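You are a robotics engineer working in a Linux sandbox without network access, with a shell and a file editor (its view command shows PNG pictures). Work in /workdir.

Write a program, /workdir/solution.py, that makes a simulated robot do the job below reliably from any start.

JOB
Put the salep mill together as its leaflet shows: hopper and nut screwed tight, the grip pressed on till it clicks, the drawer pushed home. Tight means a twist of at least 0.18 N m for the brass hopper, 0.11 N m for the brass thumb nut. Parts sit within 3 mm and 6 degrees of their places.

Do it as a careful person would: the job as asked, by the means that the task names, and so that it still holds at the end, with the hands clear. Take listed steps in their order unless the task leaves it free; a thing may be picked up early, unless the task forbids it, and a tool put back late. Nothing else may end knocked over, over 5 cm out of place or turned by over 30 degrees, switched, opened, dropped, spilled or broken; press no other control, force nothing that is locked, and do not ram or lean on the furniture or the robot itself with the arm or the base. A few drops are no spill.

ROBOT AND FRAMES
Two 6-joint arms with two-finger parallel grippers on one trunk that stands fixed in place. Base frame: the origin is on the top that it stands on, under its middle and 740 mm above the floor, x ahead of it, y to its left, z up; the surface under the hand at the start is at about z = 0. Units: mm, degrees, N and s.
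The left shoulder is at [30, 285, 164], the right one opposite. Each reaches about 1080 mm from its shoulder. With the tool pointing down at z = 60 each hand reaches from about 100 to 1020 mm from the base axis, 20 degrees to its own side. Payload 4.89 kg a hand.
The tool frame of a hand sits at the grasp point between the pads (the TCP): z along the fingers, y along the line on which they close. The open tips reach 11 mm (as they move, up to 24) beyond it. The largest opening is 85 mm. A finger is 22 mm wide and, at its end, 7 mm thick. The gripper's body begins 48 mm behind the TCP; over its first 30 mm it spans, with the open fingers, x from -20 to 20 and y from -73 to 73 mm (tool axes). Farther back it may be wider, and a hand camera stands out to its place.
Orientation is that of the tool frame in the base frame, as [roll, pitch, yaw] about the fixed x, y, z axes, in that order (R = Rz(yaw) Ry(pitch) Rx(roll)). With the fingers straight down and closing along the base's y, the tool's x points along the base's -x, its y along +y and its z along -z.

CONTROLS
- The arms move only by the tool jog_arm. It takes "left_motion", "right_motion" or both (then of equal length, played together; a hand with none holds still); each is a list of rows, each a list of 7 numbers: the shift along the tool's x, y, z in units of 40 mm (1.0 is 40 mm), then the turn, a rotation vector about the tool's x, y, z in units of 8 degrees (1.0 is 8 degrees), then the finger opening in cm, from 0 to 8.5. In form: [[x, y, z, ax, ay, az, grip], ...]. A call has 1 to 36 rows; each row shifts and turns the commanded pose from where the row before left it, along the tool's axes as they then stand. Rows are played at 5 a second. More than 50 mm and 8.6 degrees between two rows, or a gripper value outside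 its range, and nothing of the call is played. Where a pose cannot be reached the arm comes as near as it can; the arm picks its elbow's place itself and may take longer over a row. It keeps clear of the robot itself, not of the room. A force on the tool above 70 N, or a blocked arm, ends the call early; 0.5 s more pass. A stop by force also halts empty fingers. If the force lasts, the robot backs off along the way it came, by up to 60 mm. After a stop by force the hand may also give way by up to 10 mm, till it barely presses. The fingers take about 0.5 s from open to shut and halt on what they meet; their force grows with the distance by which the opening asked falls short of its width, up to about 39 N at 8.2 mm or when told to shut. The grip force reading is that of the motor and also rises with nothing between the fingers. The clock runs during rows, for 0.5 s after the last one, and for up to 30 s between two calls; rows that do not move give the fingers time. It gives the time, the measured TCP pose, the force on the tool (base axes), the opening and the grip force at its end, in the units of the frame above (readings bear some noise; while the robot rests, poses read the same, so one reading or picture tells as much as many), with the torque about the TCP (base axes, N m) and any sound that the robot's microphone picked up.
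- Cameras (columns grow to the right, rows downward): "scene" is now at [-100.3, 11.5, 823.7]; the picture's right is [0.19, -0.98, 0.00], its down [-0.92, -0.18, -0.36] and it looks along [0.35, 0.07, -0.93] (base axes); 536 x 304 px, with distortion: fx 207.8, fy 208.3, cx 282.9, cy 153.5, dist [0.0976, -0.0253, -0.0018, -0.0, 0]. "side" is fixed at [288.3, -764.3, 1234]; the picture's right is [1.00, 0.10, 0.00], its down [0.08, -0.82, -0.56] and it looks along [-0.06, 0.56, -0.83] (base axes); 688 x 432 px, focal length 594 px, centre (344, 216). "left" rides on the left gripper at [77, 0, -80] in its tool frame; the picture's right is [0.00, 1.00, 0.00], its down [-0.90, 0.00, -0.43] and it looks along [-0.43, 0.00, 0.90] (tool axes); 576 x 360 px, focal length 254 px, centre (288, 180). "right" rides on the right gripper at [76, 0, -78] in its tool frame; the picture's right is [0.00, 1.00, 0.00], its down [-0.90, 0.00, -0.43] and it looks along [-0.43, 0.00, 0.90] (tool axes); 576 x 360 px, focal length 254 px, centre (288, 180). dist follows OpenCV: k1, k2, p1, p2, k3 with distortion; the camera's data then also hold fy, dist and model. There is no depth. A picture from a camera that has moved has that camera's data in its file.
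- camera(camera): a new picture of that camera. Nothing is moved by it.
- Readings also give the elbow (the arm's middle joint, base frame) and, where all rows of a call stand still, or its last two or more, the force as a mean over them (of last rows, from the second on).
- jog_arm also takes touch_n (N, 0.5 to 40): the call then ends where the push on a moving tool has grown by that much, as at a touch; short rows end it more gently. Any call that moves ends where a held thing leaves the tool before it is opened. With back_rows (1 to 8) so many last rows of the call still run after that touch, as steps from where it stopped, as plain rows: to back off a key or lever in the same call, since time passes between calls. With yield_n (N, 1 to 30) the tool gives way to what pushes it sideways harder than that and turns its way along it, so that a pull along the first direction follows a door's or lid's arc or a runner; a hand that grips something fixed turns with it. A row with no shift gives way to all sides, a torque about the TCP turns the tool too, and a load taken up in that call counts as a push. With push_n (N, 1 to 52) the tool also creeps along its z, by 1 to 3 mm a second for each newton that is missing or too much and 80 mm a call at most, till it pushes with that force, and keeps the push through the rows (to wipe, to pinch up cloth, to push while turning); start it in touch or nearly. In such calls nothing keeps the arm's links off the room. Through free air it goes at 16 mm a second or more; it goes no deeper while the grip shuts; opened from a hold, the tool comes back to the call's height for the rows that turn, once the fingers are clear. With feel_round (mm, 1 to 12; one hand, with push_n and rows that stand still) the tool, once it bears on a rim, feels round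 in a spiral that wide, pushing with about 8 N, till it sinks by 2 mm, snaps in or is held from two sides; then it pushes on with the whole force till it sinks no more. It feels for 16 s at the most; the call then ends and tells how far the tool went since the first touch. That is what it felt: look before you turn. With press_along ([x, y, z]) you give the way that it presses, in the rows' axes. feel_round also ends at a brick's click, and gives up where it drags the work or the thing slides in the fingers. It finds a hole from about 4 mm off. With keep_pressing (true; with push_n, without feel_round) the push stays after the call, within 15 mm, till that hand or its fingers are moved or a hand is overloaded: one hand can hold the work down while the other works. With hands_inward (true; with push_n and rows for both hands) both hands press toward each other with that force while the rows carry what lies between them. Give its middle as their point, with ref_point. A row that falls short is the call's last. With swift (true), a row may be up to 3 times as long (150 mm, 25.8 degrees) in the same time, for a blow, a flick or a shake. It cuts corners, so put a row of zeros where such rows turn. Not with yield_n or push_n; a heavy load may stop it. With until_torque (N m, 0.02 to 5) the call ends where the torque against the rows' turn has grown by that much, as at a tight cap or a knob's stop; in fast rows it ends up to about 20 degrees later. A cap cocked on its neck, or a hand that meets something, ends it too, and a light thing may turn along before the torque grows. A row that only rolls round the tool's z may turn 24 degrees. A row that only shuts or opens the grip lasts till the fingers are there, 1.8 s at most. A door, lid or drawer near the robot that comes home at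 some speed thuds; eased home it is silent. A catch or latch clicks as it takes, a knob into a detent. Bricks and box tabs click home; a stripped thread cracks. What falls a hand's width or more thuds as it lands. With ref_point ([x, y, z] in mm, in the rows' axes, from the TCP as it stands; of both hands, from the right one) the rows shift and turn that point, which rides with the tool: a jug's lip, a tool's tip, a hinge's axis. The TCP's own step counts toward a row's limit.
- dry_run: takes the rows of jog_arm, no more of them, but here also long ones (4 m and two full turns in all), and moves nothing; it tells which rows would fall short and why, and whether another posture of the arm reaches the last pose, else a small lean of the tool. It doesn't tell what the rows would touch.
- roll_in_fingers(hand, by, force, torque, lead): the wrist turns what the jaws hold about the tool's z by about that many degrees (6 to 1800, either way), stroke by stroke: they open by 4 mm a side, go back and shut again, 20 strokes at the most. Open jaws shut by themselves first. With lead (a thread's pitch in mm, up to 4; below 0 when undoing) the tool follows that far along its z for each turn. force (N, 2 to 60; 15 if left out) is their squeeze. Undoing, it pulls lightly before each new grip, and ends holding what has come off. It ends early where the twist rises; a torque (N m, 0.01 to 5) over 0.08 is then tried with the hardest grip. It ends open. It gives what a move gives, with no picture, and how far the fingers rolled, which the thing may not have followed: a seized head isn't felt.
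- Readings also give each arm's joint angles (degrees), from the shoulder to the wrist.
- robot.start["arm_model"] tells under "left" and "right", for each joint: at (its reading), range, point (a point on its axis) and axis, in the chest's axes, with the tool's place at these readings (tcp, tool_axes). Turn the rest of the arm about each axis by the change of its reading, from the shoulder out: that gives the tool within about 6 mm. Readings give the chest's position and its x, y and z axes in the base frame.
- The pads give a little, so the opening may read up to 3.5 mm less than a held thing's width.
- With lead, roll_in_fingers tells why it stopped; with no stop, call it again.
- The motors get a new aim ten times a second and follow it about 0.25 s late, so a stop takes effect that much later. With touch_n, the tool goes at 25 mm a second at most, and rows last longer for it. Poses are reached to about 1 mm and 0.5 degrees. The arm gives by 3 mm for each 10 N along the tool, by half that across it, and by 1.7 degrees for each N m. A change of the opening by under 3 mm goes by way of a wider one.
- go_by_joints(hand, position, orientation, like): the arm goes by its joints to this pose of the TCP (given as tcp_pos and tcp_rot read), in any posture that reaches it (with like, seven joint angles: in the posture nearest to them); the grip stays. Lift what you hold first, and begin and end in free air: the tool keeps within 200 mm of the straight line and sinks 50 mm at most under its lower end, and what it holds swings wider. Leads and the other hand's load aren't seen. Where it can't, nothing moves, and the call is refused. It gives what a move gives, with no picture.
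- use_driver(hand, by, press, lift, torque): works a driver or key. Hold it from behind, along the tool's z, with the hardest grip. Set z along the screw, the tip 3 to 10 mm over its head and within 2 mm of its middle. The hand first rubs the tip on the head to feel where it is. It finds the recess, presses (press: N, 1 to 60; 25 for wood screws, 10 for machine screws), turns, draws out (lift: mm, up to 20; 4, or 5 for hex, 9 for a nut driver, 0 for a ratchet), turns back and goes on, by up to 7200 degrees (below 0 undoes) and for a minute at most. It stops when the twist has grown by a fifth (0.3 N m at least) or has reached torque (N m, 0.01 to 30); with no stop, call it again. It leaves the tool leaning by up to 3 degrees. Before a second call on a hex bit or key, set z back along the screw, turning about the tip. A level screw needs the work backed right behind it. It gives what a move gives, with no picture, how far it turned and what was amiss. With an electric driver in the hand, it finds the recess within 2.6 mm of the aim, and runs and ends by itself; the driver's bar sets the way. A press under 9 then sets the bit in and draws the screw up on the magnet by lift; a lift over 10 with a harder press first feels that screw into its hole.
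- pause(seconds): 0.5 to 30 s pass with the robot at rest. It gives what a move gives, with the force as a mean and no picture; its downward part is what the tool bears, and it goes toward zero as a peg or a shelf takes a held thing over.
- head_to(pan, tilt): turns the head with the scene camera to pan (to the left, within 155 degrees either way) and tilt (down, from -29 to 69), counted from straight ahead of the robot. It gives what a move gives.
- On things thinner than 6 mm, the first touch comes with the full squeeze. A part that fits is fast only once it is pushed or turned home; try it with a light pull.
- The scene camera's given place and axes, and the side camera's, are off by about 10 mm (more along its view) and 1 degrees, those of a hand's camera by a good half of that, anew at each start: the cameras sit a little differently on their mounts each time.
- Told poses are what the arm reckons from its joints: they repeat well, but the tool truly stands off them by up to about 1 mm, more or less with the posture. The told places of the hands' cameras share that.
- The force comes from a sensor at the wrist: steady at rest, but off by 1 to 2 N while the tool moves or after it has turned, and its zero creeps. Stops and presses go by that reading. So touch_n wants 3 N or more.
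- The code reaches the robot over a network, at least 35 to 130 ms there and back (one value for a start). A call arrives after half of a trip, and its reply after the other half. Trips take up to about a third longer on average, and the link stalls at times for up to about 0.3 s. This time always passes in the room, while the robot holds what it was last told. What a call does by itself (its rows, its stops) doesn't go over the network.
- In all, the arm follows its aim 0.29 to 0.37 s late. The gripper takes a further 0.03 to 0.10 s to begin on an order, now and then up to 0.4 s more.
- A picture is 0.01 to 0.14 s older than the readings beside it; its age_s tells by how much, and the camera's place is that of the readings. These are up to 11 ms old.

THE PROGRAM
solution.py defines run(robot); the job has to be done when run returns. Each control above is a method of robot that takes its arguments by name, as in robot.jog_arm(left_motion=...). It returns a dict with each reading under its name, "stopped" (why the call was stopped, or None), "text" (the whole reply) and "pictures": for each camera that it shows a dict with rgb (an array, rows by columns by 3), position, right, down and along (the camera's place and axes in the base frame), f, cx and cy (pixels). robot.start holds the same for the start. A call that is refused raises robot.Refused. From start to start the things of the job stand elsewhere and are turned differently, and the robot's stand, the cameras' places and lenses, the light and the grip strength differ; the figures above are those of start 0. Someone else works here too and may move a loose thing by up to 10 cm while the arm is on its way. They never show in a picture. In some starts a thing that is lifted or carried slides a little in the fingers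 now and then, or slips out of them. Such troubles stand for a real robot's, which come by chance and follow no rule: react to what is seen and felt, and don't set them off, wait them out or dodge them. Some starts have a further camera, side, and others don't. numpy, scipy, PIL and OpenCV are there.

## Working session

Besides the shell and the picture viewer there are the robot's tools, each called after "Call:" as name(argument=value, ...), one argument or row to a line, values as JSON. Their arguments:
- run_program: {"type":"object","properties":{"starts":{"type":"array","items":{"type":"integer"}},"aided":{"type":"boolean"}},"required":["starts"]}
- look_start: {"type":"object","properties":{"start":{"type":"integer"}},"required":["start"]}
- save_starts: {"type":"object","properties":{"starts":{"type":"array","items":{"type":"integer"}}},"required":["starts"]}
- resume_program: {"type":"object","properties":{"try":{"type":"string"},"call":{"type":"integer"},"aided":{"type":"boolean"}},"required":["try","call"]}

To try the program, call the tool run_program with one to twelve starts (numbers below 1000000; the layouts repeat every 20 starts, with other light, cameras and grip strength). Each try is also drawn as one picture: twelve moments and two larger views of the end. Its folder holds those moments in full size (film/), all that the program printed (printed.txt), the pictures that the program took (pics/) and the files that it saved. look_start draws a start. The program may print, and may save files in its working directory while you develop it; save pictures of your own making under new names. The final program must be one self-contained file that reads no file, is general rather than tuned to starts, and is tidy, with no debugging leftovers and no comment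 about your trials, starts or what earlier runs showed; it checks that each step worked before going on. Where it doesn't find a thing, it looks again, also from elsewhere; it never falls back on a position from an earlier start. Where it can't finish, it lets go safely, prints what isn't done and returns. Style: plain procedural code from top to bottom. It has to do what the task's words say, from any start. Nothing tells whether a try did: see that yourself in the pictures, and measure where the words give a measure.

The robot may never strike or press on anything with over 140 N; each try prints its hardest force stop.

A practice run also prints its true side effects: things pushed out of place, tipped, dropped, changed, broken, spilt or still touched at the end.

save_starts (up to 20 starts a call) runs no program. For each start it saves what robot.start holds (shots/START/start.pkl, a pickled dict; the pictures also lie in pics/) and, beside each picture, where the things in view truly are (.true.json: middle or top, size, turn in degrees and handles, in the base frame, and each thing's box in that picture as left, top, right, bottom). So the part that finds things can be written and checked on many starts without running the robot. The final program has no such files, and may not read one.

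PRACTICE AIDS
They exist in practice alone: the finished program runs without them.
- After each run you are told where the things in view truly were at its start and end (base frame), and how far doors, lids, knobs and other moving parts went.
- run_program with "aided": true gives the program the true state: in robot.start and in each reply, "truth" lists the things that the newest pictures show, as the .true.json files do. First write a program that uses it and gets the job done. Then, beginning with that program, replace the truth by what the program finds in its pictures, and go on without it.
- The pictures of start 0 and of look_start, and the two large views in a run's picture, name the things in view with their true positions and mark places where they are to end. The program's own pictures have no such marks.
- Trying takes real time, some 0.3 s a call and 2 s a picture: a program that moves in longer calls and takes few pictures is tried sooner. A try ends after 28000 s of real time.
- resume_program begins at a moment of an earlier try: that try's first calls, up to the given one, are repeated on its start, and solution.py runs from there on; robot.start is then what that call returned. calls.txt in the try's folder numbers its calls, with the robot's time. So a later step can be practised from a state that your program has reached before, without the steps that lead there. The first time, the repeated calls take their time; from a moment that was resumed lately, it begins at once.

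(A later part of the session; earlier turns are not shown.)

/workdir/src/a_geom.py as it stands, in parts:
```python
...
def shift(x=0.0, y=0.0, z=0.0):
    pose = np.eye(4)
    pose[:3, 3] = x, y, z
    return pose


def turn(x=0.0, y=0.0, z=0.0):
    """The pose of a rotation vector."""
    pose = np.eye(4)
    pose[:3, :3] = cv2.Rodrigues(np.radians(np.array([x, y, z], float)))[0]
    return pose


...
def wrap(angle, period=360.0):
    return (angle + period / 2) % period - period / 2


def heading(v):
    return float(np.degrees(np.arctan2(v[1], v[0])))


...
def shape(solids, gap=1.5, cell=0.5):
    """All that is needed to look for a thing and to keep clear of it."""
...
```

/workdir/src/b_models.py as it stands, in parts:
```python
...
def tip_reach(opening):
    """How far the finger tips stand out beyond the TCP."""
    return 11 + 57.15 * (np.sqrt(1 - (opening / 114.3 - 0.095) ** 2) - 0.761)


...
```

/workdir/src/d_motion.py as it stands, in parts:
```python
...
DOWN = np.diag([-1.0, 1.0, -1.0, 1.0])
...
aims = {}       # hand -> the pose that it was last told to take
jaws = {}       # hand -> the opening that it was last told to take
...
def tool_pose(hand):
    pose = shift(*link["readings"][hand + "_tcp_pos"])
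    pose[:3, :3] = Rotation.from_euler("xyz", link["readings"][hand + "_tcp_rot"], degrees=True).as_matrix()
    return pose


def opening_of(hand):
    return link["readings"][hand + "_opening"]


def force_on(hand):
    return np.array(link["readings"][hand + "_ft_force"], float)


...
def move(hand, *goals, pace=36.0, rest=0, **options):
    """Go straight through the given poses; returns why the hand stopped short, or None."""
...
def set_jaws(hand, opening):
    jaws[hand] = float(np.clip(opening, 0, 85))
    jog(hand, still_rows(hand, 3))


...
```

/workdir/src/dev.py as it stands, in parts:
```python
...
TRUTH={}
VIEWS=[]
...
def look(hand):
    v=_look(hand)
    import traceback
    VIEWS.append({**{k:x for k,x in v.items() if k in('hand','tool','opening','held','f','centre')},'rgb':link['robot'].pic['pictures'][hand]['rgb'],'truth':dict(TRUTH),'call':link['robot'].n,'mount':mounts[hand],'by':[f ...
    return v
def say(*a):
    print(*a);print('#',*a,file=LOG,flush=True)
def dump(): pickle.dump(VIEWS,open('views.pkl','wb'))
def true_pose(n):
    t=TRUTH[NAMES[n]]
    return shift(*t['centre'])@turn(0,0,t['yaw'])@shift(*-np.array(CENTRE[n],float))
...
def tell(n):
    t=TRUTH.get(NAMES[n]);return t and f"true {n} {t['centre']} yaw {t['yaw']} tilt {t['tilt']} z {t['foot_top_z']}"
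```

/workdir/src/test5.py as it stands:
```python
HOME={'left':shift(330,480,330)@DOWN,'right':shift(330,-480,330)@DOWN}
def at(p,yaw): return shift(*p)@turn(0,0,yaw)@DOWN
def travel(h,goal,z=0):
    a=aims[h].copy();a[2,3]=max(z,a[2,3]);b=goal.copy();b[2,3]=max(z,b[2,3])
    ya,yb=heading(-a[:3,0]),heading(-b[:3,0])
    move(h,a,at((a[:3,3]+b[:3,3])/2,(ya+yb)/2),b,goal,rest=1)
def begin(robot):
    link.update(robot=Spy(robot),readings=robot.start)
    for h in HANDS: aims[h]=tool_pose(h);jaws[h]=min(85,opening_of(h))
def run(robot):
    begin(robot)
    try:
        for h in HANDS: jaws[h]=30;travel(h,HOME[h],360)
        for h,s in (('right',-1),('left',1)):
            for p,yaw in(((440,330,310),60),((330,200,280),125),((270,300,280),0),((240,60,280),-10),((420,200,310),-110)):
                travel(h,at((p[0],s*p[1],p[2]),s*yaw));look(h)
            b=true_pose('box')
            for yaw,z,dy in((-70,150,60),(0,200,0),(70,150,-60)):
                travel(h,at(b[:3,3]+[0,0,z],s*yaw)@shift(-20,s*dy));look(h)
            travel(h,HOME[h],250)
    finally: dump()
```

Call:
run_program(
  starts=[0,2,3,4,5,7,8,9,10,11,14,15],
  aided=true,
)

```text
start 0: the program ran to its end; ended at 73 s after 36 calls; force stops 0; side effects: none; picture: runs/012_start0/film.png
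truly, at the start (base frame, mm): mill box middle [289.0, -66.0, 40.0], turned -98.0 degrees; powder drawer middle [182.0, 231.0, 26.0], turned 117.0 degrees; burr spindle middle [172.0, 145.0, 53.0], turned -95.0 degrees; ring burr middle [346.0, 95.0, 20.0], turned -86.0 degrees; hopper cover middle [132.0, -241.0, 11.0], turned 105.0 degrees; mill crank middle [148.0, -26.0, 13.0], turned 29.0 degrees; brass hopper middle [296.0, 282.0, 33.0], turned 73.0 degrees; brass thumb nut middle [437.0, -54.0, 10.0], turned -148.0 degrees; wooden grip middle [394.0, -310.0, 26.0], turned -18.0 degrees; mill leaflet middle [575.0, -49.0, 133.0], turned -90.0 degrees; burr board middle [328.0, 158.0, 16.0], turned -90.0 degrees; crank board middle [296.0, -316.0, 16.0], turned -96.0 degrees
truly, at the end (base frame, mm): mill box middle [289.0, -66.0, 40.0], turned -98.0 degrees; powder drawer middle [182.0, 231.0, 26.0], turned 117.0 degrees; burr spindle middle [172.0, 145.0, 53.0], turned -95.0 degrees; ring burr middle [346.0, 95.0, 20.0], turned -86.0 degrees; hopper cover middle [132.0, -241.0, 11.0], turned 105.0 degrees; mill crank middle [148.0, -26.0, 13.0], turned 29.0 degrees; brass hopper middle [296.0, 282.0, 33.0], turned 73.0 degrees; brass thumb nut middle [437.0, -54.0, 10.0], turned -148.0 degrees; wooden grip middle [394.0, -310.0, 26.0], turned -18.0 degrees; crank board middle [296.0, -316.0, 16.0], turned -96.0 degrees; purple t-shirt middle [267.0, -795.0, 29.0], its own corners (two of the hem, then the upper outer ends) [[288.0, -746.0, 2.0], [282.0, -812.0, 1.0], [286.0, -878.0, 1.0], [230.0, -729.0, 1.0]], the middle of its top edge [256.0, -847.0, 24.0], 20% lying open

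start 2: the program ran to its end; ended at 76 s after 36 calls; force stops 0; side effects: none; picture: runs/012_start2/film.png
truly, at the start (base frame, mm): mill box middle [229.0, -7.0, 40.0], turned -32.0 degrees; powder drawer middle [339.0, 303.0, 27.0], turned 66.0 degrees; burr spindle middle [224.0, 248.0, 53.0], turned 66.0 degrees; ring burr middle [538.0, 270.0, 10.0], turned 103.0 degrees; hopper cover middle [417.0, -158.0, 21.0], turned 145.0 degrees; mill crank middle [386.0, -56.0, 13.0], turned -112.0 degrees; brass hopper middle [298.0, 188.0, 38.0], turned 47.0 degrees; brass thumb nut middle [222.0, -214.0, 10.0], turned -6.0 degrees; wooden grip middle [363.0, 64.0, 16.0], turned -174.0 degrees; mill leaflet middle [628.0, -20.0, 133.0], turned -91.0 degrees; crank board middle [370.0, -226.0, 16.0], turned -88.0 degrees; burr board middle [376.0, 210.0, 16.0], turned -91.0 degrees
truly, at the end (base frame, mm): mill box middle [229.0, -7.0, 40.0], turned -32.0 degrees; powder drawer middle [339.0, 303.0, 27.0], turned 66.0 degrees; burr spindle middle [224.0, 248.0, 53.0], turned 66.0 degrees; ring burr middle [538.0, 270.0, 10.0], turned 103.0 degrees; hopper cover middle [417.0, -158.0, 21.0], turned 145.0 degrees; mill crank middle [386.0, -56.0, 13.0], turned -112.0 degrees; brass hopper middle [298.0, 188.0, 38.0], turned 47.0 degrees; brass thumb nut middle [222.0, -214.0, 10.0], turned -6.0 degrees; wooden grip middle [363.0, 64.0, 16.0], turned -174.0 degrees; purple t-shirt middle [317.0, -745.0, 29.0], its own corners (two of the hem, then the upper outer ends) [[338.0, -696.0, 2.0], [332.0, -762.0, 1.0], [336.0, -828.0, 1.0], [280.0, -679.0, 1.0]], the middle of its top edge [306.0, -797.0, 24.0], 20% lying open; crank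 board middle [370.0, -226.0, 16.0], turned -88.0 degrees; burr board middle [376.0, 210.0, 16.0], turned -91.0 degrees

start 3: the program ran to its end; ended at 73 s after 36 calls; force stops 0; side effects: none; picture: runs/012_start3/film.png
truly, at the start (base frame, mm): mill box middle [260.0, 28.0, 40.0], turned -176.0 degrees; powder drawer middle [167.0, 264.0, 27.0], turned 48.0 degrees; burr spindle middle [197.0, 367.0, 63.0], turned -36.0 degrees; ring burr middle [415.0, 94.0, 10.0], turned 34.0 degrees; hopper cover middle [394.0, -94.0, 21.0], turned -105.0 degrees; mill crank middle [235.0, -84.0, 23.0], turned 174.0 degrees; brass hopper middle [346.0, 428.0, 28.0], turned -109.0 degrees; brass thumb nut middle [315.0, -296.0, 10.0], turned -148.0 degrees; wooden grip middle [412.0, -8.0, 16.0], turned 119.0 degrees; mill leaflet middle [578.0, 50.0, 133.0], turned -92.0 degrees; crank board middle [328.0, -172.0, 16.0], turned -90.0 degrees; burr board middle [299.0, 301.0, 16.0], turned -100.0 degrees
truly, at the end (base frame, mm): mill box middle [260.0, 28.0, 40.0], turned -176.0 degrees; powder drawer middle [167.0, 264.0, 27.0], turned 48.0 degrees; burr spindle middle [242.0, 424.0, 15.0], turned -39.0 degrees; ring burr middle [415.0, 94.0, 10.0], turned 34.0 degrees; hopper cover middle [394.0, -94.0, 21.0], turned -105.0 degrees; mill crank middle [235.0, -84.0, 23.0], turned 174.0 degrees; brass hopper middle [346.0, 428.0, 28.0], turned -109.0 degrees; brass thumb nut middle [315.0, -296.0, 10.0], turned -148.0 degrees; wooden grip middle [412.0, -8.0, 16.0], turned 119.0 degrees; burr board middle [299.0, 301.0, 16.0], turned -100.0 degrees; purple t-shirt middle [267.0, -695.0, 29.0], its own corners (two of the hem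, then the upper outer ends) [[288.0, -646.0, 2.0], [282.0, -712.0, 1.0], [286.0, -778.0, 1.0], [230.0, -629.0, 1.0]], the middle of its top edge [256.0, -747.0, 24.0], 20% lying open; crank board middle [328.0, -172.0, 16.0], turned -90.0 degrees

start 4: the program ran to its end; ended at 74 s after 36 calls; force stops 0; side effects: none; picture: runs/012_start4/film.png
truly, at the start (base frame, mm): mill box middle [178.0, -4.0, 40.0], turned 110.0 degrees; powder drawer middle [192.0, 330.0, 28.0], turned 2.0 degrees; burr spindle middle [283.0, 147.0, 63.0], turned 1.0 degrees; ring burr middle [170.0, 202.0, 20.0], turned 25.0 degrees; hopper cover middle [123.0, -155.0, 16.0], turned 65.0 degrees; mill crank middle [245.0, -140.0, 23.0], turned -155.0 degrees; brass hopper middle [362.0, 21.0, 28.0], turned 170.0 degrees; wooden grip middle [374.0, -164.0, 26.0], turned -88.0 degrees; mill leaflet middle [533.0, -45.0, 133.0], turned -91.0 degrees; crank board middle [278.0, -222.0, 16.0], turned -90.0 degrees
truly, at the end (base frame, mm): mill box middle [178.0, -4.0, 40.0], turned 110.0 degrees; powder drawer middle [192.0, 330.0, 28.0], turned 2.0 degrees; burr spindle middle [283.0, 147.0, 63.0], turned 1.0 degrees; ring burr middle [170.0, 202.0, 20.0], turned 25.0 degrees; hopper cover middle [123.0, -155.0, 16.0], turned 65.0 degrees; mill crank middle [245.0, -140.0, 23.0], turned -155.0 degrees; brass hopper middle [362.0, 21.0, 28.0], turned 170.0 degrees; wooden grip middle [374.0, -164.0, 26.0], turned -88.0 degrees; burr board middle [233.0, 234.0, 16.0], turned -85.0 degrees; purple t-shirt middle [217.0, -745.0, 29.0], its own corners (two of the hem, then the upper outer ends) [[238.0, -696.0, 2.0], [232.0, -762.0, 1.0], [236.0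, -828.0, 1.0], [180.0, -679.0, 1.0]], the middle of its top edge [206.0, -797.0, 24.0], 20% lying open; crank board middle [278.0, -222.0, 16.0], turned -90.0 degrees

start 5: the program ran to its end; ended at 70 s after 36 calls; force stops 0; side effects: none; picture: runs/012_start5/film.png
truly, at the start (base frame, mm): mill box middle [314.0, 93.0, 40.0], turned -91.0 degrees; powder drawer middle [381.0, 389.0, 27.0], turned 130.0 degrees; burr spindle middle [201.0, 257.0, 53.0], turned 6.0 degrees; ring burr middle [398.0, 224.0, 20.0], turned -116.0 degrees; hopper cover middle [379.0, -69.0, 21.0], turned 61.0 degrees; mill crank middle [232.0, -112.0, 19.0], turned 57.0 degrees; brass hopper middle [196.0, 163.0, 28.0], turned -92.0 degrees; brass thumb nut middle [535.0, -157.0, 10.0], turned -11.0 degrees; wooden grip middle [355.0, -211.0, 26.0], turned 55.0 degrees; mill leaflet middle [620.0, 93.0, 133.0], turned -90.0 degrees; burr board middle [342.0, 323.0, 16.0], turned -90.0 degrees; crank board middle [378.0, -122.0, 16.0], turned -90.0 degrees
truly, at the end (base frame, mm): mill box middle [314.0, 93.0, 40.0], turned -91.0 degrees; powder drawer middle [381.0, 389.0, 27.0], turned 130.0 degrees; burr spindle middle [201.0, 257.0, 53.0], turned 6.0 degrees; ring burr middle [398.0, 224.0, 20.0], turned -116.0 degrees; hopper cover middle [379.0, -69.0, 21.0], turned 61.0 degrees; mill crank middle [232.0, -112.0, 19.0], turned 57.0 degrees; brass hopper middle [196.0, 163.0, 28.0], turned -92.0 degrees; brass thumb nut middle [535.0, -157.0, 10.0], turned -11.0 degrees; wooden grip middle [355.0, -211.0, 26.0], turned 55.0 degrees; purple t-shirt middle [317.0, -645.0, 29.0], its own corners (two of the hem, then the upper outer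 ends) [[338.0, -596.0, 2.0], [332.0, -662.0, 1.0], [336.0, -728.0, 1.0], [280.0, -579.0, 1.0]], the middle of its top edge [306.0, -697.0, 24.0], 20% lying open; burr board middle [342.0, 323.0, 16.0], turned -90.0 degrees

start 7: the program ran to its end; ended at 73 s after 36 calls; force stops 0; side effects: none; picture: runs/012_start7/film.png
truly, at the start (base frame, mm): mill box middle [338.0, 99.0, 40.0], turned -87.0 degrees; powder drawer middle [281.0, 367.0, 27.0], turned 57.0 degrees; burr spindle middle [477.0, 171.0, 53.0], turned -159.0 degrees; ring burr middle [406.0, 350.0, 20.0], turned -175.0 degrees; hopper cover middle [200.0, 107.0, 11.0], turned 177.0 degrees; mill crank middle [268.0, -170.0, 23.0], turned -26.0 degrees; brass hopper middle [285.0, 243.0, 38.0], turned -112.0 degrees; brass thumb nut middle [280.0, -78.0, 20.0], turned -170.0 degrees; wooden grip middle [344.0, -133.0, 26.0], turned -138.0 degrees; mill leaflet middle [633.0, 54.0, 133.0], turned -91.0 degrees; crank board middle [341.0, -144.0, 16.0], turned -77.0 degrees; burr board middle [378.0, 308.0, 16.0], turned -90.0 degrees
truly, at the end (base frame, mm): mill box middle [338.0, 99.0, 40.0], turned -87.0 degrees; powder drawer middle [281.0, 367.0, 27.0], turned 57.0 degrees; burr spindle middle [477.0, 171.0, 53.0], turned -159.0 degrees; ring burr middle [406.0, 350.0, 20.0], turned -175.0 degrees; hopper cover middle [200.0, 107.0, 11.0], turned 177.0 degrees; mill crank middle [268.0, -170.0, 23.0], turned -26.0 degrees; brass hopper middle [285.0, 243.0, 38.0], turned -112.0 degrees; brass thumb nut middle [280.0, -78.0, 20.0], turned -170.0 degrees; wooden grip middle [344.0, -133.0, 26.0], turned -138.0 degrees; purple t-shirt middle [317.0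, -645.0, 29.0], its own corners (two of the hem, then the upper outer ends) [[338.0, -596.0, 2.0], [332.0, -662.0, 1.0], [336.0, -728.0, 1.0], [280.0, -579.0, 1.0]], the middle of its top edge [306.0, -697.0, 24.0], 20% lying open; burr board middle [378.0, 308.0, 16.0], turned -90.0 degrees; checked dish towel middle [88.0, -661.0, 26.0], its own corners [[78.0, -775.0, 2.0], [96.0, -644.0, 1.0], [84.0, -550.0, 8.0], [35.0, -685.0, 1.0]], 14% lying open

start 8: the program ran to its end; ended at 73 s after 36 calls; force stops 0; side effects: none; picture: runs/012_start8/film.png
truly, at the start (base frame, mm): mill box middle [317.0, 52.0, 40.0], turned -76.0 degrees; powder drawer middle [202.0, 231.0, 22.0], turned -67.0 degrees; burr spindle middle [427.0, 312.0, 63.0], turned 68.0 degrees; ring burr middle [352.0, 295.0, 20.0], turned 175.0 degrees; hopper cover middle [531.0, -282.0, 11.0], turned -55.0 degrees; mill crank middle [273.0, -191.0, 23.0], turned 18.0 degrees; brass hopper middle [370.0, 220.0, 38.0], turned -105.0 degrees; brass thumb nut middle [474.0, 3.0, 10.0], turned -154.0 degrees; wooden grip middle [411.0, -288.0, 26.0], turned 168.0 degrees; mill leaflet middle [625.0, 26.0, 133.0], turned -89.0 degrees; crank board middle [364.0, -218.0, 16.0], turned -93.0 degrees; burr board middle [378.0, 258.0, 16.0], turned -90.0 degrees
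truly, at the end (base frame, mm): mill box middle [317.0, 52.0, 40.0], turned -76.0 degrees; powder drawer middle [202.0, 231.0, 22.0], turned -67.0 degrees; burr spindle middle [427.0, 312.0, 63.0], turned 68.0 degrees; ring burr middle [352.0, 295.0, 20.0], turned 175.0 degrees; hopper cover middle [531.0, -282.0, 11.0], turned -55.0 degrees; mill crank middle [273.0, -191.0, 23.0], turned 18.0 degrees; brass hopper middle [370.0, 220.0, 38.0], turned -105.0 degrees; brass thumb nut middle [474.0, 3.0, 10.0], turned -154.0 degrees; wooden grip middle [411.0, -288.0, 26.0], turned 168.0 degrees; purple t-shirt middle [317.0, -695.0, 29.0], its own corners (two of the hem, then the upper outer ends) [[338.0, -646.0, 2.0], [332.0, -712.0, 1.0], [336.0, -778.0, 1.0], [280.0, -629.0, 1.0]], the middle of its top edge [306.0, -747.0, 24.0], 20% lying open; burr board middle [378.0, 258.0, 16.0], turned -90.0 degrees; crank board middle [364.0, -218.0, 16.0], turned -93.0 degrees

start 9: the program ran to its end; ended at 73 s after 36 calls; force stops 0; side effects: none; picture: runs/012_start9/film.png
truly, at the start (base frame, mm): mill box middle [230.0, 10.0, 40.0], turned 9.0 degrees; powder drawer middle [364.0, 321.0, 25.0], turned -178.0 degrees; burr spindle middle [398.0, 215.0, 63.0], turned 68.0 degrees; ring burr middle [280.0, 335.0, 10.0], turned 175.0 degrees; hopper cover middle [376.0, -136.0, 21.0], turned -121.0 degrees; mill crank middle [270.0, -255.0, 23.0], turned 44.0 degrees; brass hopper middle [387.0, 4.0, 28.0], turned 62.0 degrees; brass thumb nut middle [477.0, 13.0, 10.0], turned -85.0 degrees; wooden grip middle [448.0, -306.0, 16.0], turned 116.0 degrees; mill leaflet middle [625.0, -19.0, 133.0], turned -89.0 degrees; crank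 board middle [361.0, -195.0, 16.0], turned -89.0 degrees; burr board middle [378.0, 208.0, 16.0], turned -90.0 degrees
truly, at the end (base frame, mm): mill box middle [230.0, 10.0, 40.0], turned 9.0 degrees; powder drawer middle [364.0, 321.0, 25.0], turned -178.0 degrees; burr spindle middle [398.0, 215.0, 63.0], turned 68.0 degrees; ring burr middle [280.0, 335.0, 10.0], turned 175.0 degrees; hopper cover middle [376.0, -136.0, 21.0], turned -121.0 degrees; mill crank middle [270.0, -255.0, 23.0], turned 44.0 degrees; brass hopper middle [387.0, 4.0, 28.0], turned 62.0 degrees; brass thumb nut middle [477.0, 13.0, 10.0], turned -85.0 degrees; wooden grip middle [448.0, -306.0, 16.0], turned 116.0 degrees; purple t-shirt middle [317.0, -745.0, 29.0], its own corners (two of the hem, then the upper outer ends) [[338.0, -696.0, 2.0], [332.0, -762.0, 1.0], [336.0, -828.0, 1.0], [280.0, -679.0, 1.0]], the middle of its top edge [306.0, -797.0, 24.0], 20% lying open; burr board middle [378.0, 208.0, 16.0], turned -90.0 degrees; crank board middle [361.0, -195.0, 16.0], turned -89.0 degrees

start 10: the program ran to its end; ended at 75 s after 36 calls; force stops 0; side effects: none; picture: runs/012_start10/film.png
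truly, at the start (base frame, mm): mill box middle [338.0, 55.0, 40.0], turned -90.0 degrees; powder drawer middle [233.0, 359.0, 27.0], turned 165.0 degrees; burr spindle middle [357.0, 420.0, 53.0], turned -114.0 degrees; ring burr middle [466.0, 80.0, 10.0], turned 179.0 degrees; hopper cover middle [394.0, -100.0, 21.0], turned 8.0 degrees; mill crank middle [211.0, 52.0, 13.0], turned 42.0 degrees; brass hopper middle [310.0, 248.0, 38.0], turned 34.0 degrees; brass thumb nut middle [421.0, -281.0, 20.0], turned 161.0 degrees; wooden grip middle [328.0, -282.0, 26.0], turned -160.0 degrees; mill leaflet middle [630.0, 16.0, 133.0], turned -90.0 degrees; burr board middle [349.0, 293.0, 16.0], turned -73.0 degrees; crank board middle [343.0, -186.0, 16.0], turned -94.0 degrees
truly, at the end (base frame, mm): mill box middle [338.0, 55.0, 40.0], turned -90.0 degrees; powder drawer middle [233.0, 359.0, 27.0], turned 165.0 degrees; burr spindle middle [357.0, 420.0, 53.0], turned -114.0 degrees; ring burr middle [466.0, 80.0, 10.0], turned 179.0 degrees; hopper cover middle [394.0, -100.0, 21.0], turned 8.0 degrees; mill crank middle [211.0, 52.0, 13.0], turned 42.0 degrees; brass hopper middle [310.0, 248.0, 38.0], turned 34.0 degrees; brass thumb nut middle [421.0, -281.0, 20.0], turned 161.0 degrees; wooden grip middle [328.0, -282.0, 26.0], turned -160.0 degrees; purple t-shirt middle [317.0, -695.0, 29.0], its own corners (two of the hem, then the upper outer ends) [[338.0, -646.0, 2.0], [332.0, -712.0, 1.0], [336.0, -778.0, 1.0], [280.0, -629.0, 1.0]], the middle of its top edge [306.0, -747.0, 24.0], 20% lying open; burr board middle [349.0, 293.0, 16.0], turned -73.0 degrees; crank board middle [343.0, -186.0, 16.0], turned -94.0 degrees

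start 11: the program ran to its end; ended at 75 s after 36 calls; force stops 0; side effects: none; picture: runs/012_start11/film.png
truly, at the start (base frame, mm): mill box middle [288.0, 43.0, 40.0], turned -90.0 degrees; powder drawer middle [198.0, 408.0, 27.0], turned 153.0 degrees; burr spindle middle [400.0, 224.0, 63.0], turned -37.0 degrees; ring burr middle [404.0, 51.0, 10.0], turned 54.0 degrees; hopper cover middle [263.0, -154.0, 21.0], turned 8.0 degrees; mill crank middle [154.0, -14.0, 13.0], turned -154.0 degrees; brass hopper middle [120.0, 223.0, 28.0], turned 114.0 degrees; brass thumb nut middle [189.0, -252.0, 20.0], turned -101.0 degrees; wooden grip middle [175.0, -171.0, 26.0], turned 99.0 degrees; mill leaflet middle [580.0, 23.0, 133.0], turned -92.0 degrees; burr board middle [306.0, 287.0, 16.0], turned -100.0 degrees; crank board middle [297.0, -218.0, 16.0], turned -85.0 degrees
truly, at the end (base frame, mm): mill box middle [288.0, 43.0, 40.0], turned -90.0 degrees; powder drawer middle [198.0, 408.0, 27.0], turned 153.0 degrees; burr spindle middle [400.0, 224.0, 63.0], turned -37.0 degrees; ring burr middle [404.0, 51.0, 10.0], turned 54.0 degrees; hopper cover middle [263.0, -154.0, 21.0], turned 8.0 degrees; mill crank middle [154.0, -14.0, 13.0], turned -154.0 degrees; brass hopper middle [120.0, 223.0, 28.0], turned 114.0 degrees; brass thumb nut middle [189.0, -252.0, 20.0], turned -101.0 degrees; wooden grip middle [175.0, -171.0, 26.0], turned 99.0 degrees; purple t-shirt middle [267.0, -695.0, 29.0], its own corners (two of the hem, then the upper outer ends) [[288.0, -646.0, 2.0], [282.0, -712.0, 1.0], [286.0, -778.0, 1.0], [230.0, -629.0, 1.0]], the middle of its top edge [256.0, -747.0, 24.0], 20% lying open;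 burr board middle [306.0, 287.0, 16.0], turned -100.0 degrees; crank board middle [297.0, -218.0, 16.0], turned -85.0 degrees

start 14: the program ran to its end; ended at 72 s after 36 calls; force stops 0; side effects: none; picture: runs/012_start14/film.png
truly, at the start (base frame, mm): mill box middle [345.0, 47.0, 40.0], turned -76.0 degrees; powder drawer middle [304.0, 381.0, 24.0], turned -60.0 degrees; burr spindle middle [239.0, 217.0, 63.0], turned 109.0 degrees; ring burr middle [152.0, 181.0, 10.0], turned -54.0 degrees; hopper cover middle [268.0, -127.0, 21.0], turned 17.0 degrees; mill crank middle [155.0, -22.0, 13.0], turned 174.0 degrees; brass hopper middle [149.0, 73.0, 28.0], turned -101.0 degrees; brass thumb nut middle [315.0, -285.0, 20.0], turned -28.0 degrees; wooden grip middle [428.0, -283.0, 16.0], turned 155.0 degrees; mill leaflet middle [580.0, -5.0, 133.0], turned -91.0 degrees; burr board middle [328.0, 258.0, 16.0], turned -90.0 degrees; crank board middle [284.0, -195.0, 16.0], turned -96.0 degrees
truly, at the end (base frame, mm): mill box middle [345.0, 47.0, 40.0], turned -76.0 degrees; powder drawer middle [304.0, 381.0, 24.0], turned -60.0 degrees; burr spindle middle [239.0, 217.0, 63.0], turned 109.0 degrees; ring burr middle [152.0, 181.0, 10.0], turned -54.0 degrees; hopper cover middle [268.0, -127.0, 21.0], turned 17.0 degrees; mill crank middle [155.0, -22.0, 13.0], turned 174.0 degrees; brass hopper middle [149.0, 73.0, 28.0], turned -101.0 degrees; brass thumb nut middle [315.0, -285.0, 20.0], turned -28.0 degrees; wooden grip middle [428.0, -283.0, 16.0], turned 155.0 degrees; purple t-shirt middle [267.0, -695.0, 29.0], its own corners (two of the hem, then the upper outer ends) [[288.0, -646.0, 2.0], [282.0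, -712.0, 1.0], [286.0, -778.0, 1.0], [230.0, -629.0, 1.0]], the middle of its top edge [256.0, -747.0, 24.0], 20% lying open; burr board middle [328.0, 258.0, 16.0], turned -90.0 degrees; crank board middle [284.0, -195.0, 16.0], turned -96.0 degrees

start 15: the program ran to its end; ended at 72 s after 36 calls; force stops 0; side effects: none; picture: runs/012_start15/film.png
truly, at the start (base frame, mm): mill box middle [223.0, 1.0, 40.0], turned -81.0 degrees; powder drawer middle [371.0, 339.0, 22.0], turned 177.0 degrees; burr spindle middle [280.0, 336.0, 53.0], turned 27.0 degrees; ring burr middle [337.0, 182.0, 20.0], turned 85.0 degrees; hopper cover middle [229.0, -162.0, 21.0], turned 179.0 degrees; mill crank middle [132.0, -180.0, 13.0], turned 27.0 degrees; brass hopper middle [168.0, 139.0, 33.0], turned -140.0 degrees; brass thumb nut middle [269.0, -309.0, 20.0], turned -117.0 degrees; wooden grip middle [366.0, 57.0, 16.0], turned -99.0 degrees; mill leaflet middle [570.0, -7.0, 133.0], turned -90.0 degrees; crank board middle [313.0, -249.0, 16.0], turned -90.0 degrees; burr board middle [325.0, 206.0, 16.0], turned -89.0 degrees
truly, at the end (base frame, mm): mill box middle [223.0, 1.0, 40.0], turned -81.0 degrees; powder drawer middle [371.0, 339.0, 22.0], turned 177.0 degrees; burr spindle middle [280.0, 336.0, 53.0], turned 27.0 degrees; ring burr middle [337.0, 182.0, 20.0], turned 85.0 degrees; hopper cover middle [229.0, -162.0, 21.0], turned 179.0 degrees; mill crank middle [132.0, -180.0, 13.0], turned 27.0 degrees; brass hopper middle [168.0, 139.0, 33.0], turned -140.0 degrees; brass thumb nut middle [269.0, -309.0, 20.0], turned -117.0 degrees; wooden grip middle [366.0, 57.0, 16.0], turned -99.0 degrees; crank board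 middle [313.0, -249.0, 16.0], turned -90.0 degrees; purple t-shirt middle [268.0, -745.0, 29.0], its own corners (two of the hem, then the upper outer ends) [[288.0, -696.0, 2.0], [283.0, -762.0, 1.0], [286.0, -828.0, 1.0], [230.0, -679.0, 1.0]], the middle of its top edge [257.0, -797.0, 24.0], 20% lying open; burr board middle [325.0, 206.0, 16.0], turned -89.0 degrees
```

```bash
cd /workdir; grep -h "reach\|stopped" runs/01[12]*/log.txt | cut -c1-300; cat > tmp/u.py <<'E'
import pickle,numpy as np,cv2,glob,json
from PIL import Image
def montage(ims,cols,fn='/workdir/tmp/m.png',labels=None):
    H=max(i.shape[0] for i in ims);W=max(i.shape[1] for i in ims)
    rows=-(-len(ims)//cols)
    o=np.zeros((H*rows,W*cols,3),np.uint8)
    for k,i in enumerate(ims):
        if i.ndim==2: i=np.dstack([i]*3)
        o[k//cols*H:k//cols*H+i.shape[0],k%cols*W:k%cols*W+i.shape[1]]=i
        if labels: cv2.putText(o,str(labels[k]),(k%cols*W+3,k//cols*H+13),0,0.45,(0,255,255),1,cv2.LINE_AA)
    Image.fromarray(o).save(fn)
def load(run,start='*'):
    f=glob.glob(f'/workdir/runs/{run:03d}_start{start}/**/views.pkl',recursive=True)[0]
    V=pickle.load(open(f,'rb'))
    for v in V: v['image']=v['rgb'].astype(np.float32)+12
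    return V
def survey_views(s):
    for r in (11,12,13):
        if glob.glob(f'/workdir/runs/{r:03d}_start{s}'): return load(r,s)
E
python3 -c "
import sys;sys.path.insert(0,'tmp')
from u import *
V=survey_views(6);montage([v['rgb'] for v in V[0:5]+V[8:12]],3)"
```

```text
(no output)
```

View /workdir/tmp/m.png

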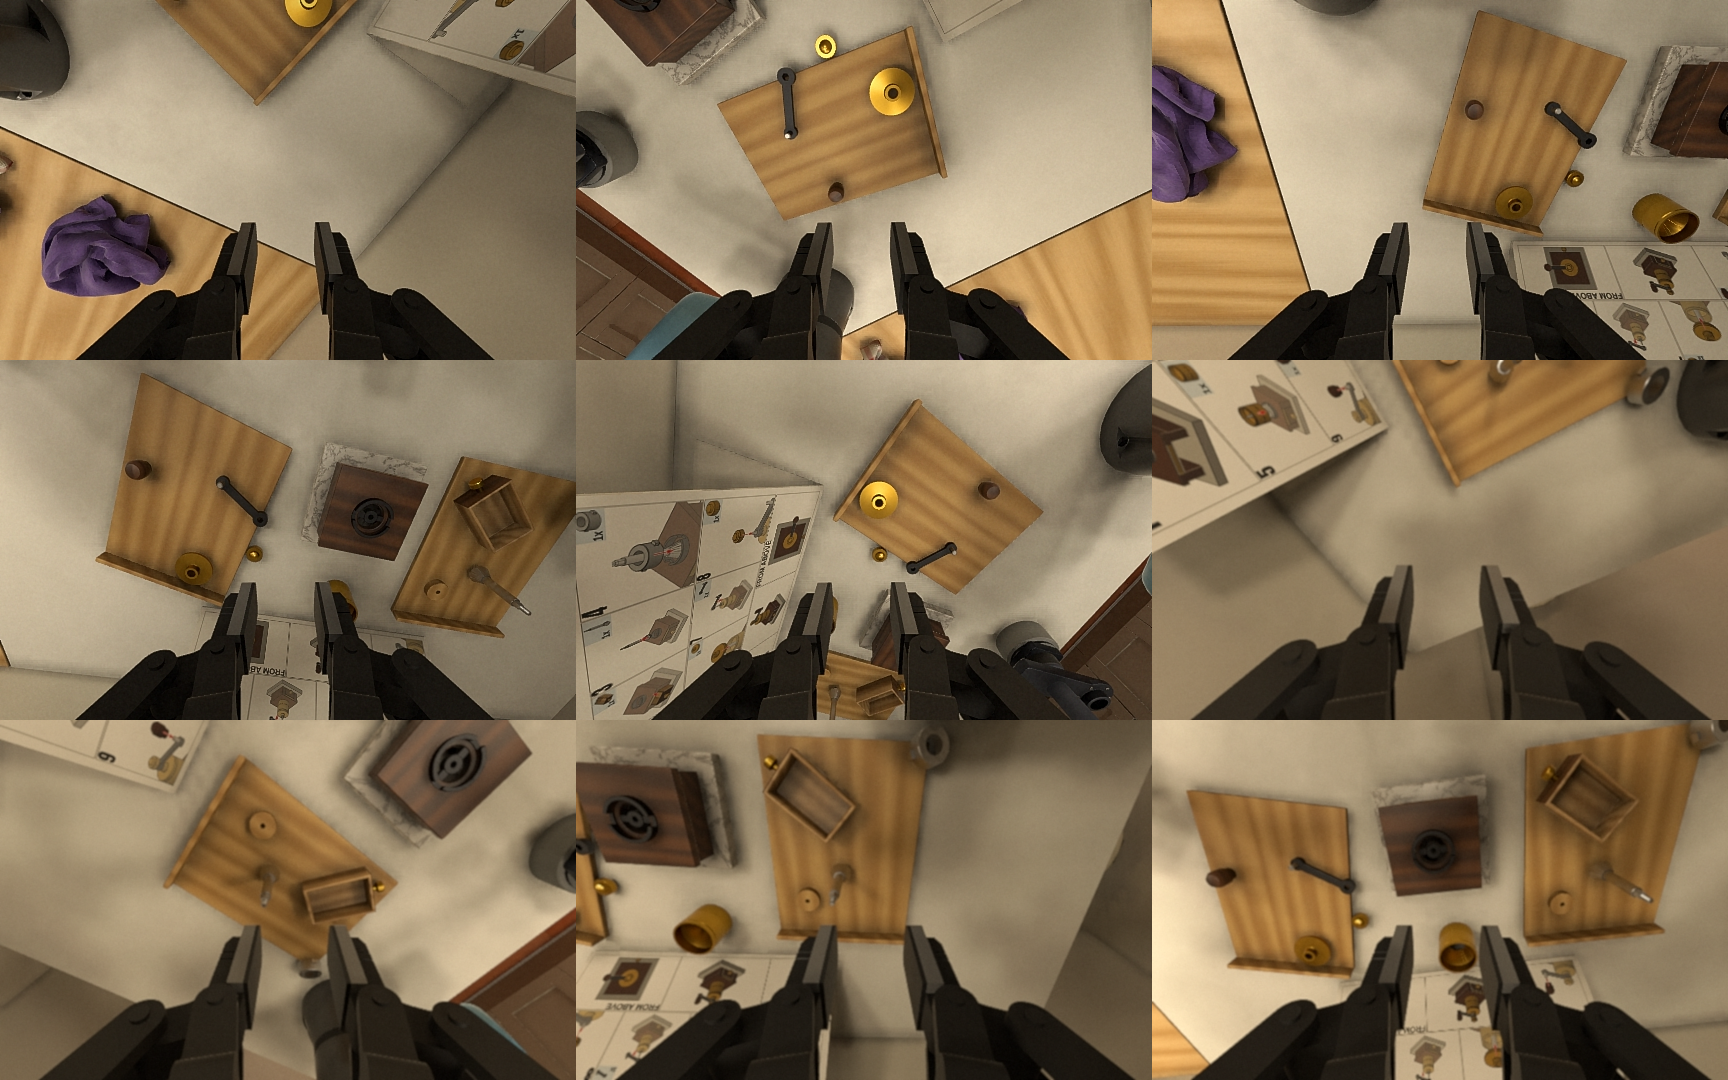

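```bash
cd /workdir && python3 -c "
import sys;sys.path.insert(0,'tmp')
from u import *
V=survey_views(3)
print([(v['call'],v['truth']['burr spindle']['centre']) for v in V])
import os
F=sorted(glob.glob('runs/012_start3/film/*'));print(F)
montage([np.array(Image.open(f).convert('RGB')) for f in F[:2]],2)
d=pickle.load(open('shots/3/start.pkl','rb'))
print(d['arm_model'])
"
```

```text
[(4, [242.0, 424.0, 15.0]), (6, [242.0, 424.0, 15.0]), (8, [242.0, 424.0, 15.0]), (10, [242.0, 424.0, 15.0]), (12, [242.0, 424.0, 15.0]), (14, [242.0, 424.0, 15.0]), (16, [242.0, 424.0, 15.0]), (18, [242.0, 424.0, 15.0]), (21, [242.0, 424.0, 15.0]), (23, [242.0, 424.0, 15.0]), (25, [242.0, 424.0, 15.0]), (27, [242.0, 424.0, 15.0]), (29, [242.0, 424.0, 15.0]), (31, [242.0, 424.0, 15.0]), (33, [242.0, 424.0, 15.0]), (35, [242.0, 424.0, 15.0])]
['runs/012_start3/film/00_0s.png', 'runs/012_start3/film/01_7s.png', 'runs/012_start3/film/02_13s.png', 'runs/012_start3/film/03_21s.png', 'runs/012_start3/film/04_28s.png', 'runs/012_start3/film/05_35s.png', 'runs/012_start3/film/06_43s.png', 'runs/012_start3/film/07_51s.png', 'runs/012_start3/film/08_58s.png', 'runs/012_start3/film/09_65s.png', 'runs/012_start3/film/10_73s.png', 'runs/012_start3/film/11_73s.png']
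{'left': {'at': [-33.97, -2.58, 0.0, 102.0, 99.4, 90.0, -33.92], 'range': [[-170.0, 170.0], [-95.0, 112.0], [0.0, 0.0], [2.0, 164.0], [-66.0, 273.0], [-170.0, 170.0], [-175.0, 175.0]], 'point': [[60.0, 420.0, 0.0], [137.1, 305.6, 0.0], [137.1, 305.6, 0.0], [48.0, 403.5, 424.6], [368.7, 619.6, 360.5], [439.7, 514.3, 360.5], [522.6, 570.1, 260.4]], 'axis': [[0.0, 0.0, -1.0], [-0.5588, 0.8293, 0.0], [0.0, 0.0, 0.0], [-0.5588, 0.8293, 0.0], [0.5588, -0.8293, 0.0], [0.8293, 0.5588, -0.0003], [0.0003, 0.0002, 1.0]], 'slides': [False, False, False, False, False, False, False], 'tcp': [522.6, 570.1, 118.4], 'tool_axes': [[-1.0, -0.001, 0.0003], [-0.001, 1.0, -0.0002], [-0.0003, -0.0002, -1.0]]}, 'right': {'at': [24.05, 15.63, 0.0, 72.49, 88.2, 90.03, 24.11], 'range': [[-170.0, 170.0], [-95.0, 112.0], [0.0, 0.0], [2.0, 164.0], [-66.0, 273.0], [-170.0, 170.0], [-175.0, 175.0]], 'point': [[60.0, -420.0, 0.0], [3.8, -294.0, 0.0], [3.8, -294.0, 0.0], [161.7, -366.9, 409.3], [519.5, -207.3, 422.2], [467.7, -91.3, 422.2], [559.2, -50.5, 322.3]], 'axis': [[0.0, 0.0, 1.0], [-0.4075, 0.9132, 0.0], [0.0, 0.0, 0.0], [-0.4075, 0.9132, 0.0], [0.4075, -0.9132, 0.0], [-0.9132, -0.4075, -0.0014], [0.0015, 0.0, -1.0]], 'slides': [False, False, False, False, False, False, False], 'tcp': [559.4, -50.5, 180.3], 'tool_axes': [[-1.0, 0.001, -0.0015], [0.001, 1.0, 0.0], [0.0015, 0.0, -1.0]]}}
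```

View /workdir/tmp/m.png

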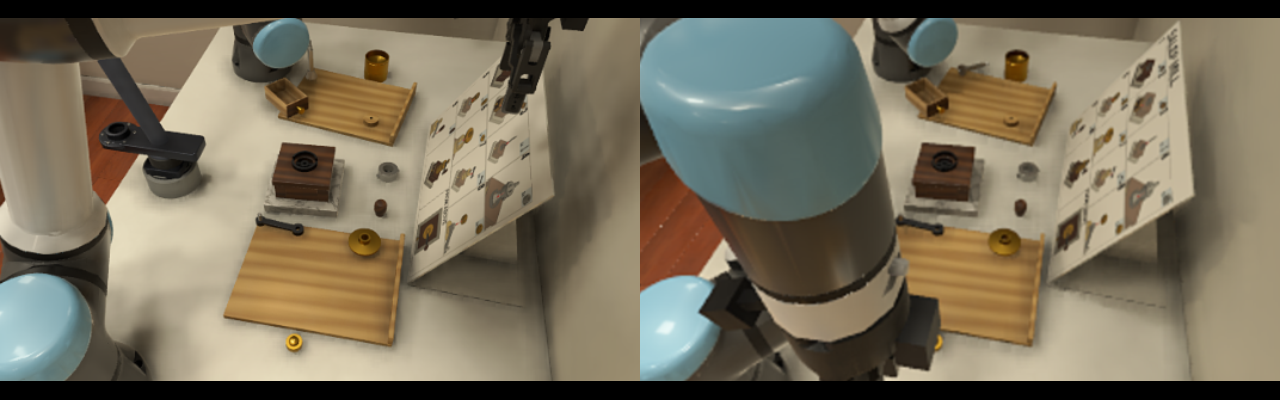

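```bash
cd /workdir && python3 - <<'E'
s=open('src/test5.py').read()
s=s.replace("""    finally: dump()""","""        if abs(true_pose('box')[0,3]-300)<60 and abs(wrap(TRUTH['mill box']['yaw']+130))<15:
            # photograph the right gripper with the left camera
            travel('right',at((330,-200,200),0))
            g=shift(330,110,330)@turn(0,0,-90)@DOWN@turn(0,-60,0)
            travel('left',at((330,110,330),-90));jaws['left']=85;move('left',g,rest=2)
            for yaw,o in((0,85),(90,85),(90,40),(90,0),(-90,20)):
                jaws['right']=o;travel('right',at((330,-200,200),yaw));set_jaws('right',o);look('left');VIEWS[-1]['other']=tool_pose('right'),opening_of('right')
            move('left',at((330,110,330),-90));travel('left',HOME['left'])
            h='right';look(h);b=true_pose('box');y=wrap(heading(b[:3,0]),180);jaws[h]=65
            travel(h,at(b[:3,3]+[0,0,150],y),200);look(h);b=true_pose('box')
            travel(h,at(b[:3,3]+[0,0,72+tip_reach(48)],y),150);set_jaws(h,0)
            move(h,shift(0,0,45)@aims[h],pace=8,rest=3);look(h);say(force_on(h),tell('box'))
            move(h,at(aims[h][:3,3],y-90),rest=2)
            say(move(h,shift(0,0,-48)@aims[h],pace=3,touch_n=8));set_jaws(h,65);move(h,shift(0,0,100)@aims[h]);look(h);say(tell('box'))
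    finally: dump()""")
open('src/test6.py','w').write(s)
E
cat src/a_geom.py src/b_models.py src/c_fit.py src/d_motion.py src/dev.py src/test6.py > solution.py; python3 tmp/sum.py | grep -A1 '== 1[6-9]' | grep box
```

```text
    mill box [245.0, 42.0, 40.0] [140.0, 140.0, 80.0] 10.0 0 [0.0, 80.0] 
    mill box [305.0, -9.0, 40.0] [140.0, 140.0, 80.0] -132.0 0 [0.0, 80.0] 
    mill box [338.0, 86.0, 40.0] [140.0, 140.0, 80.0] -89.0 0 [0.0, 80.0] 
    mill box [284.0, -18.0, 40.0] [140.0, 140.0, 80.0] -16.0 0 [0.0, 80.0] 
```

Call:
run_program(
  starts=[16,17,18,19],
  aided=true,
)

```text
start 16: the program ran to its end; ended at 74 s after 36 calls; force stops 0; side effects: none; picture: runs/013_start16/film.png
truly, at the start (base frame, mm): mill box middle [245.0, 42.0, 40.0], turned 10.0 degrees; powder drawer middle [199.0, 294.0, 27.0], turned -129.0 degrees; burr spindle middle [400.0, 412.0, 53.0], turned -90.0 degrees; ring burr middle [417.0, 323.0, 20.0], turned 164.0 degrees; hopper cover middle [419.0, -91.0, 21.0], turned 37.0 degrees; mill crank middle [484.0, 14.0, 13.0], turned 93.0 degrees; brass hopper middle [434.0, 179.0, 34.0], turned 136.0 degrees; brass thumb nut middle [439.0, -168.0, 20.0], turned -119.0 degrees; wooden grip middle [163.0, -145.0, 12.0], turned -78.0 degrees; mill leaflet middle [625.0, 38.0, 133.0], turned -89.0 degrees; crank board middle [378.0, -172.0, 16.0], turned -90.0 degrees; burr board middle [331.0, 270.0, 16.0], turned -76.0 degrees
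truly, at the end (base frame, mm): mill box middle [245.0, 42.0, 40.0], turned 10.0 degrees; powder drawer middle [199.0, 294.0, 27.0], turned -129.0 degrees; burr spindle middle [400.0, 412.0, 53.0], turned -90.0 degrees; ring burr middle [417.0, 323.0, 20.0], turned 164.0 degrees; hopper cover middle [419.0, -91.0, 21.0], turned 37.0 degrees; mill crank middle [484.0, 14.0, 13.0], turned 93.0 degrees; brass hopper middle [434.0, 179.0, 34.0], turned 136.0 degrees; brass thumb nut middle [439.0, -168.0, 20.0], turned -119.0 degrees; purple t-shirt middle [317.0, -695.0, 29.0], its own corners (two of the hem, then the upper outer ends) [[338.0, -646.0, 2.0], [332.0, -712.0, 1.0], [336.0, -778.0, 1.0], [280.0, -629.0, 1.0]], the middle of its top edge [306.0, -747.0, 24.0], 20% lying open; burr board middle [331.0, 270.0, 16.0], turned -76.0 degrees

start 17: the program ran to its end; ended at 136 s after 68 calls; force stops 0; side effects: none; picture: runs/013_start17/film.png
truly, at the start (base frame, mm): mill box middle [305.0, -9.0, 40.0], turned -132.0 degrees; powder drawer middle [446.0, 220.0, 27.0], turned 23.0 degrees; burr spindle middle [486.0, 338.0, 53.0], turned -169.0 degrees; ring burr middle [546.0, 247.0, 10.0], turned 97.0 degrees; hopper cover middle [401.0, -170.0, 21.0], turned -172.0 degrees; mill crank middle [495.0, -334.0, 13.0], turned -173.0 degrees; brass hopper middle [246.0, 143.0, 38.0], turned -28.0 degrees; brass thumb nut middle [255.0, -256.0, 20.0], turned -108.0 degrees; wooden grip middle [392.0, -276.0, 26.0], turned -54.0 degrees; mill leaflet middle [620.0, -7.0, 133.0], turned -90.0 degrees; crank board middle [378.0, -222.0, 16.0], turned -90.0 degrees; burr board middle [378.0, 208.0, 16.0], turned -90.0 degrees
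truly, at the end (base frame, mm): mill box middle [235.0, 8.0, 40.0], turned -136.0 degrees; powder drawer middle [446.0, 220.0, 27.0], turned 23.0 degrees; burr spindle middle [486.0, 338.0, 53.0], turned -169.0 degrees; ring burr middle [546.0, 247.0, 10.0], turned 97.0 degrees; hopper cover middle [401.0, -170.0, 21.0], turned -172.0 degrees; mill crank middle [495.0, -334.0, 13.0], turned -173.0 degrees; brass hopper middle [246.0, 143.0, 38.0], turned -28.0 degrees; brass thumb nut middle [255.0, -256.0, 20.0], turned -108.0 degrees; wooden grip middle [392.0, -276.0, 26.0], turned -54.0 degrees; crank board middle [378.0, -222.0, 16.0], turned -90.0 degrees; burr board middle [378.0, 208.0, 16.0], turned -90.0 degrees; mill leaflet middle [620.0, -7.0, 133.0], turned -90.0 degrees
[-2.1  0.2  2. ] true box [235.0, 8.0, 40.0] yaw -136.0 tilt 0 z [0.0, 80.0]
stopped in row 16 (right hand): the force on the tool changed by as much as was asked; the commanded pose now lies on the row's line, as far along as the tool got
true box [235.0, 8.0, 40.0] yaw -136.0 tilt 0 z [0.0, 80.0]

start 18: the program ran to its end; ended at 73 s after 36 calls; force stops 0; side effects: none; picture: runs/013_start18/film.png
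truly, at the start (base frame, mm): mill box middle [338.0, 86.0, 40.0], turned -89.0 degrees; powder drawer middle [253.0, 341.0, 27.0], turned 142.0 degrees; burr spindle middle [195.0, 50.0, 53.0], turned -133.0 degrees; ring burr middle [382.0, 335.0, 20.0], turned -175.0 degrees; hopper cover middle [469.0, 88.0, 11.0], turned 93.0 degrees; mill crank middle [252.0, -112.0, 23.0], turned 114.0 degrees; brass hopper middle [358.0, 211.0, 38.0], turned 163.0 degrees; brass thumb nut middle [424.0, -260.0, 10.0], turned 103.0 degrees; wooden grip middle [484.0, -263.0, 16.0], turned 128.0 degrees; mill leaflet middle [620.0, 93.0, 133.0], turned -90.0 degrees; crank board middle [349.0, -111.0, 16.0], turned -89.0 degrees; burr board middle [362.0, 306.0, 16.0], turned -96.0 degrees
truly, at the end (base frame, mm): mill box middle [338.0, 86.0, 40.0], turned -89.0 degrees; powder drawer middle [253.0, 341.0, 27.0], turned 142.0 degrees; burr spindle middle [195.0, 50.0, 53.0], turned -133.0 degrees; ring burr middle [382.0, 335.0, 20.0], turned -175.0 degrees; hopper cover middle [469.0, 88.0, 11.0], turned 93.0 degrees; mill crank middle [252.0, -112.0, 23.0], turned 114.0 degrees; brass hopper middle [358.0, 211.0, 38.0], turned 163.0 degrees; brass thumb nut middle [424.0, -260.0, 10.0], turned 103.0 degrees; wooden grip middle [484.0, -263.0, 16.0], turned 128.0 degrees; purple t-shirt middle [317.0, -645.0, 29.0], its own corners (two of the hem, then the upper outer ends) [[338.0, -596.0, 2.0], [332.0, -662.0, 1.0], [336.0, -728.0, 1.0], [280.0, -579.0, 1.0]], the middle of its top edge [306.0, -697.0, 24.0], 20% lying open; burr board middle [362.0, 306.0, 16.0], turned -96.0 degrees

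start 19: the program ran to its end; ended at 74 s after 36 calls; force stops 0; side effects: none; picture: runs/013_start19/film.png
truly, at the start (base frame, mm): mill box middle [284.0, -18.0, 40.0], turned -16.0 degrees; powder drawer middle [247.0, 163.0, 27.0], turned -180.0 degrees; burr spindle middle [424.0, 10.0, 53.0], turned -1.0 degrees; ring burr middle [469.0, 321.0, 16.0], turned -23.0 degrees; hopper cover middle [199.0, -231.0, 11.0], turned -3.0 degrees; mill crank middle [484.0, -366.0, 13.0], turned -63.0 degrees; brass hopper middle [325.0, 352.0, 28.0], turned 132.0 degrees; brass thumb nut middle [468.0, -86.0, 10.0], turned 20.0 degrees; wooden grip middle [424.0, -277.0, 26.0], turned 101.0 degrees; mill leaflet middle [620.0, -7.0, 133.0], turned -90.0 degrees; burr board middle [378.0, 208.0, 16.0], turned -90.0 degrees; crank board middle [378.0, -222.0, 16.0], turned -90.0 degrees
truly, at the end (base frame, mm): mill box middle [284.0, -18.0, 40.0], turned -16.0 degrees; powder drawer middle [247.0, 163.0, 27.0], turned -180.0 degrees; burr spindle middle [424.0, 10.0, 53.0], turned -1.0 degrees; ring burr middle [469.0, 321.0, 16.0], turned -23.0 degrees; hopper cover middle [199.0, -231.0, 11.0], turned -3.0 degrees; mill crank middle [484.0, -366.0, 13.0], turned -63.0 degrees; brass hopper middle [325.0, 352.0, 28.0], turned 132.0 degrees; brass thumb nut middle [468.0, -86.0, 10.0], turned 20.0 degrees; wooden grip middle [424.0, -277.0, 26.0], turned 101.0 degrees; purple t-shirt middle [317.0, -745.0, 29.0], its own corners (two of the hem, then the upper outer ends) [[338.0, -696.0, 2.0], [332.0, -762.0, 1.0], [336.0, -828.0, 1.0], [280.0, -679.0, 1.0]], the middle of its top edge [306.0, -797.0, 24.0], 20% lying open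; crank board middle [378.0, -222.0, 16.0], turned -90.0 degrees; burr board middle [378.0, 208.0, 16.0], turned -90.0 degrees
```

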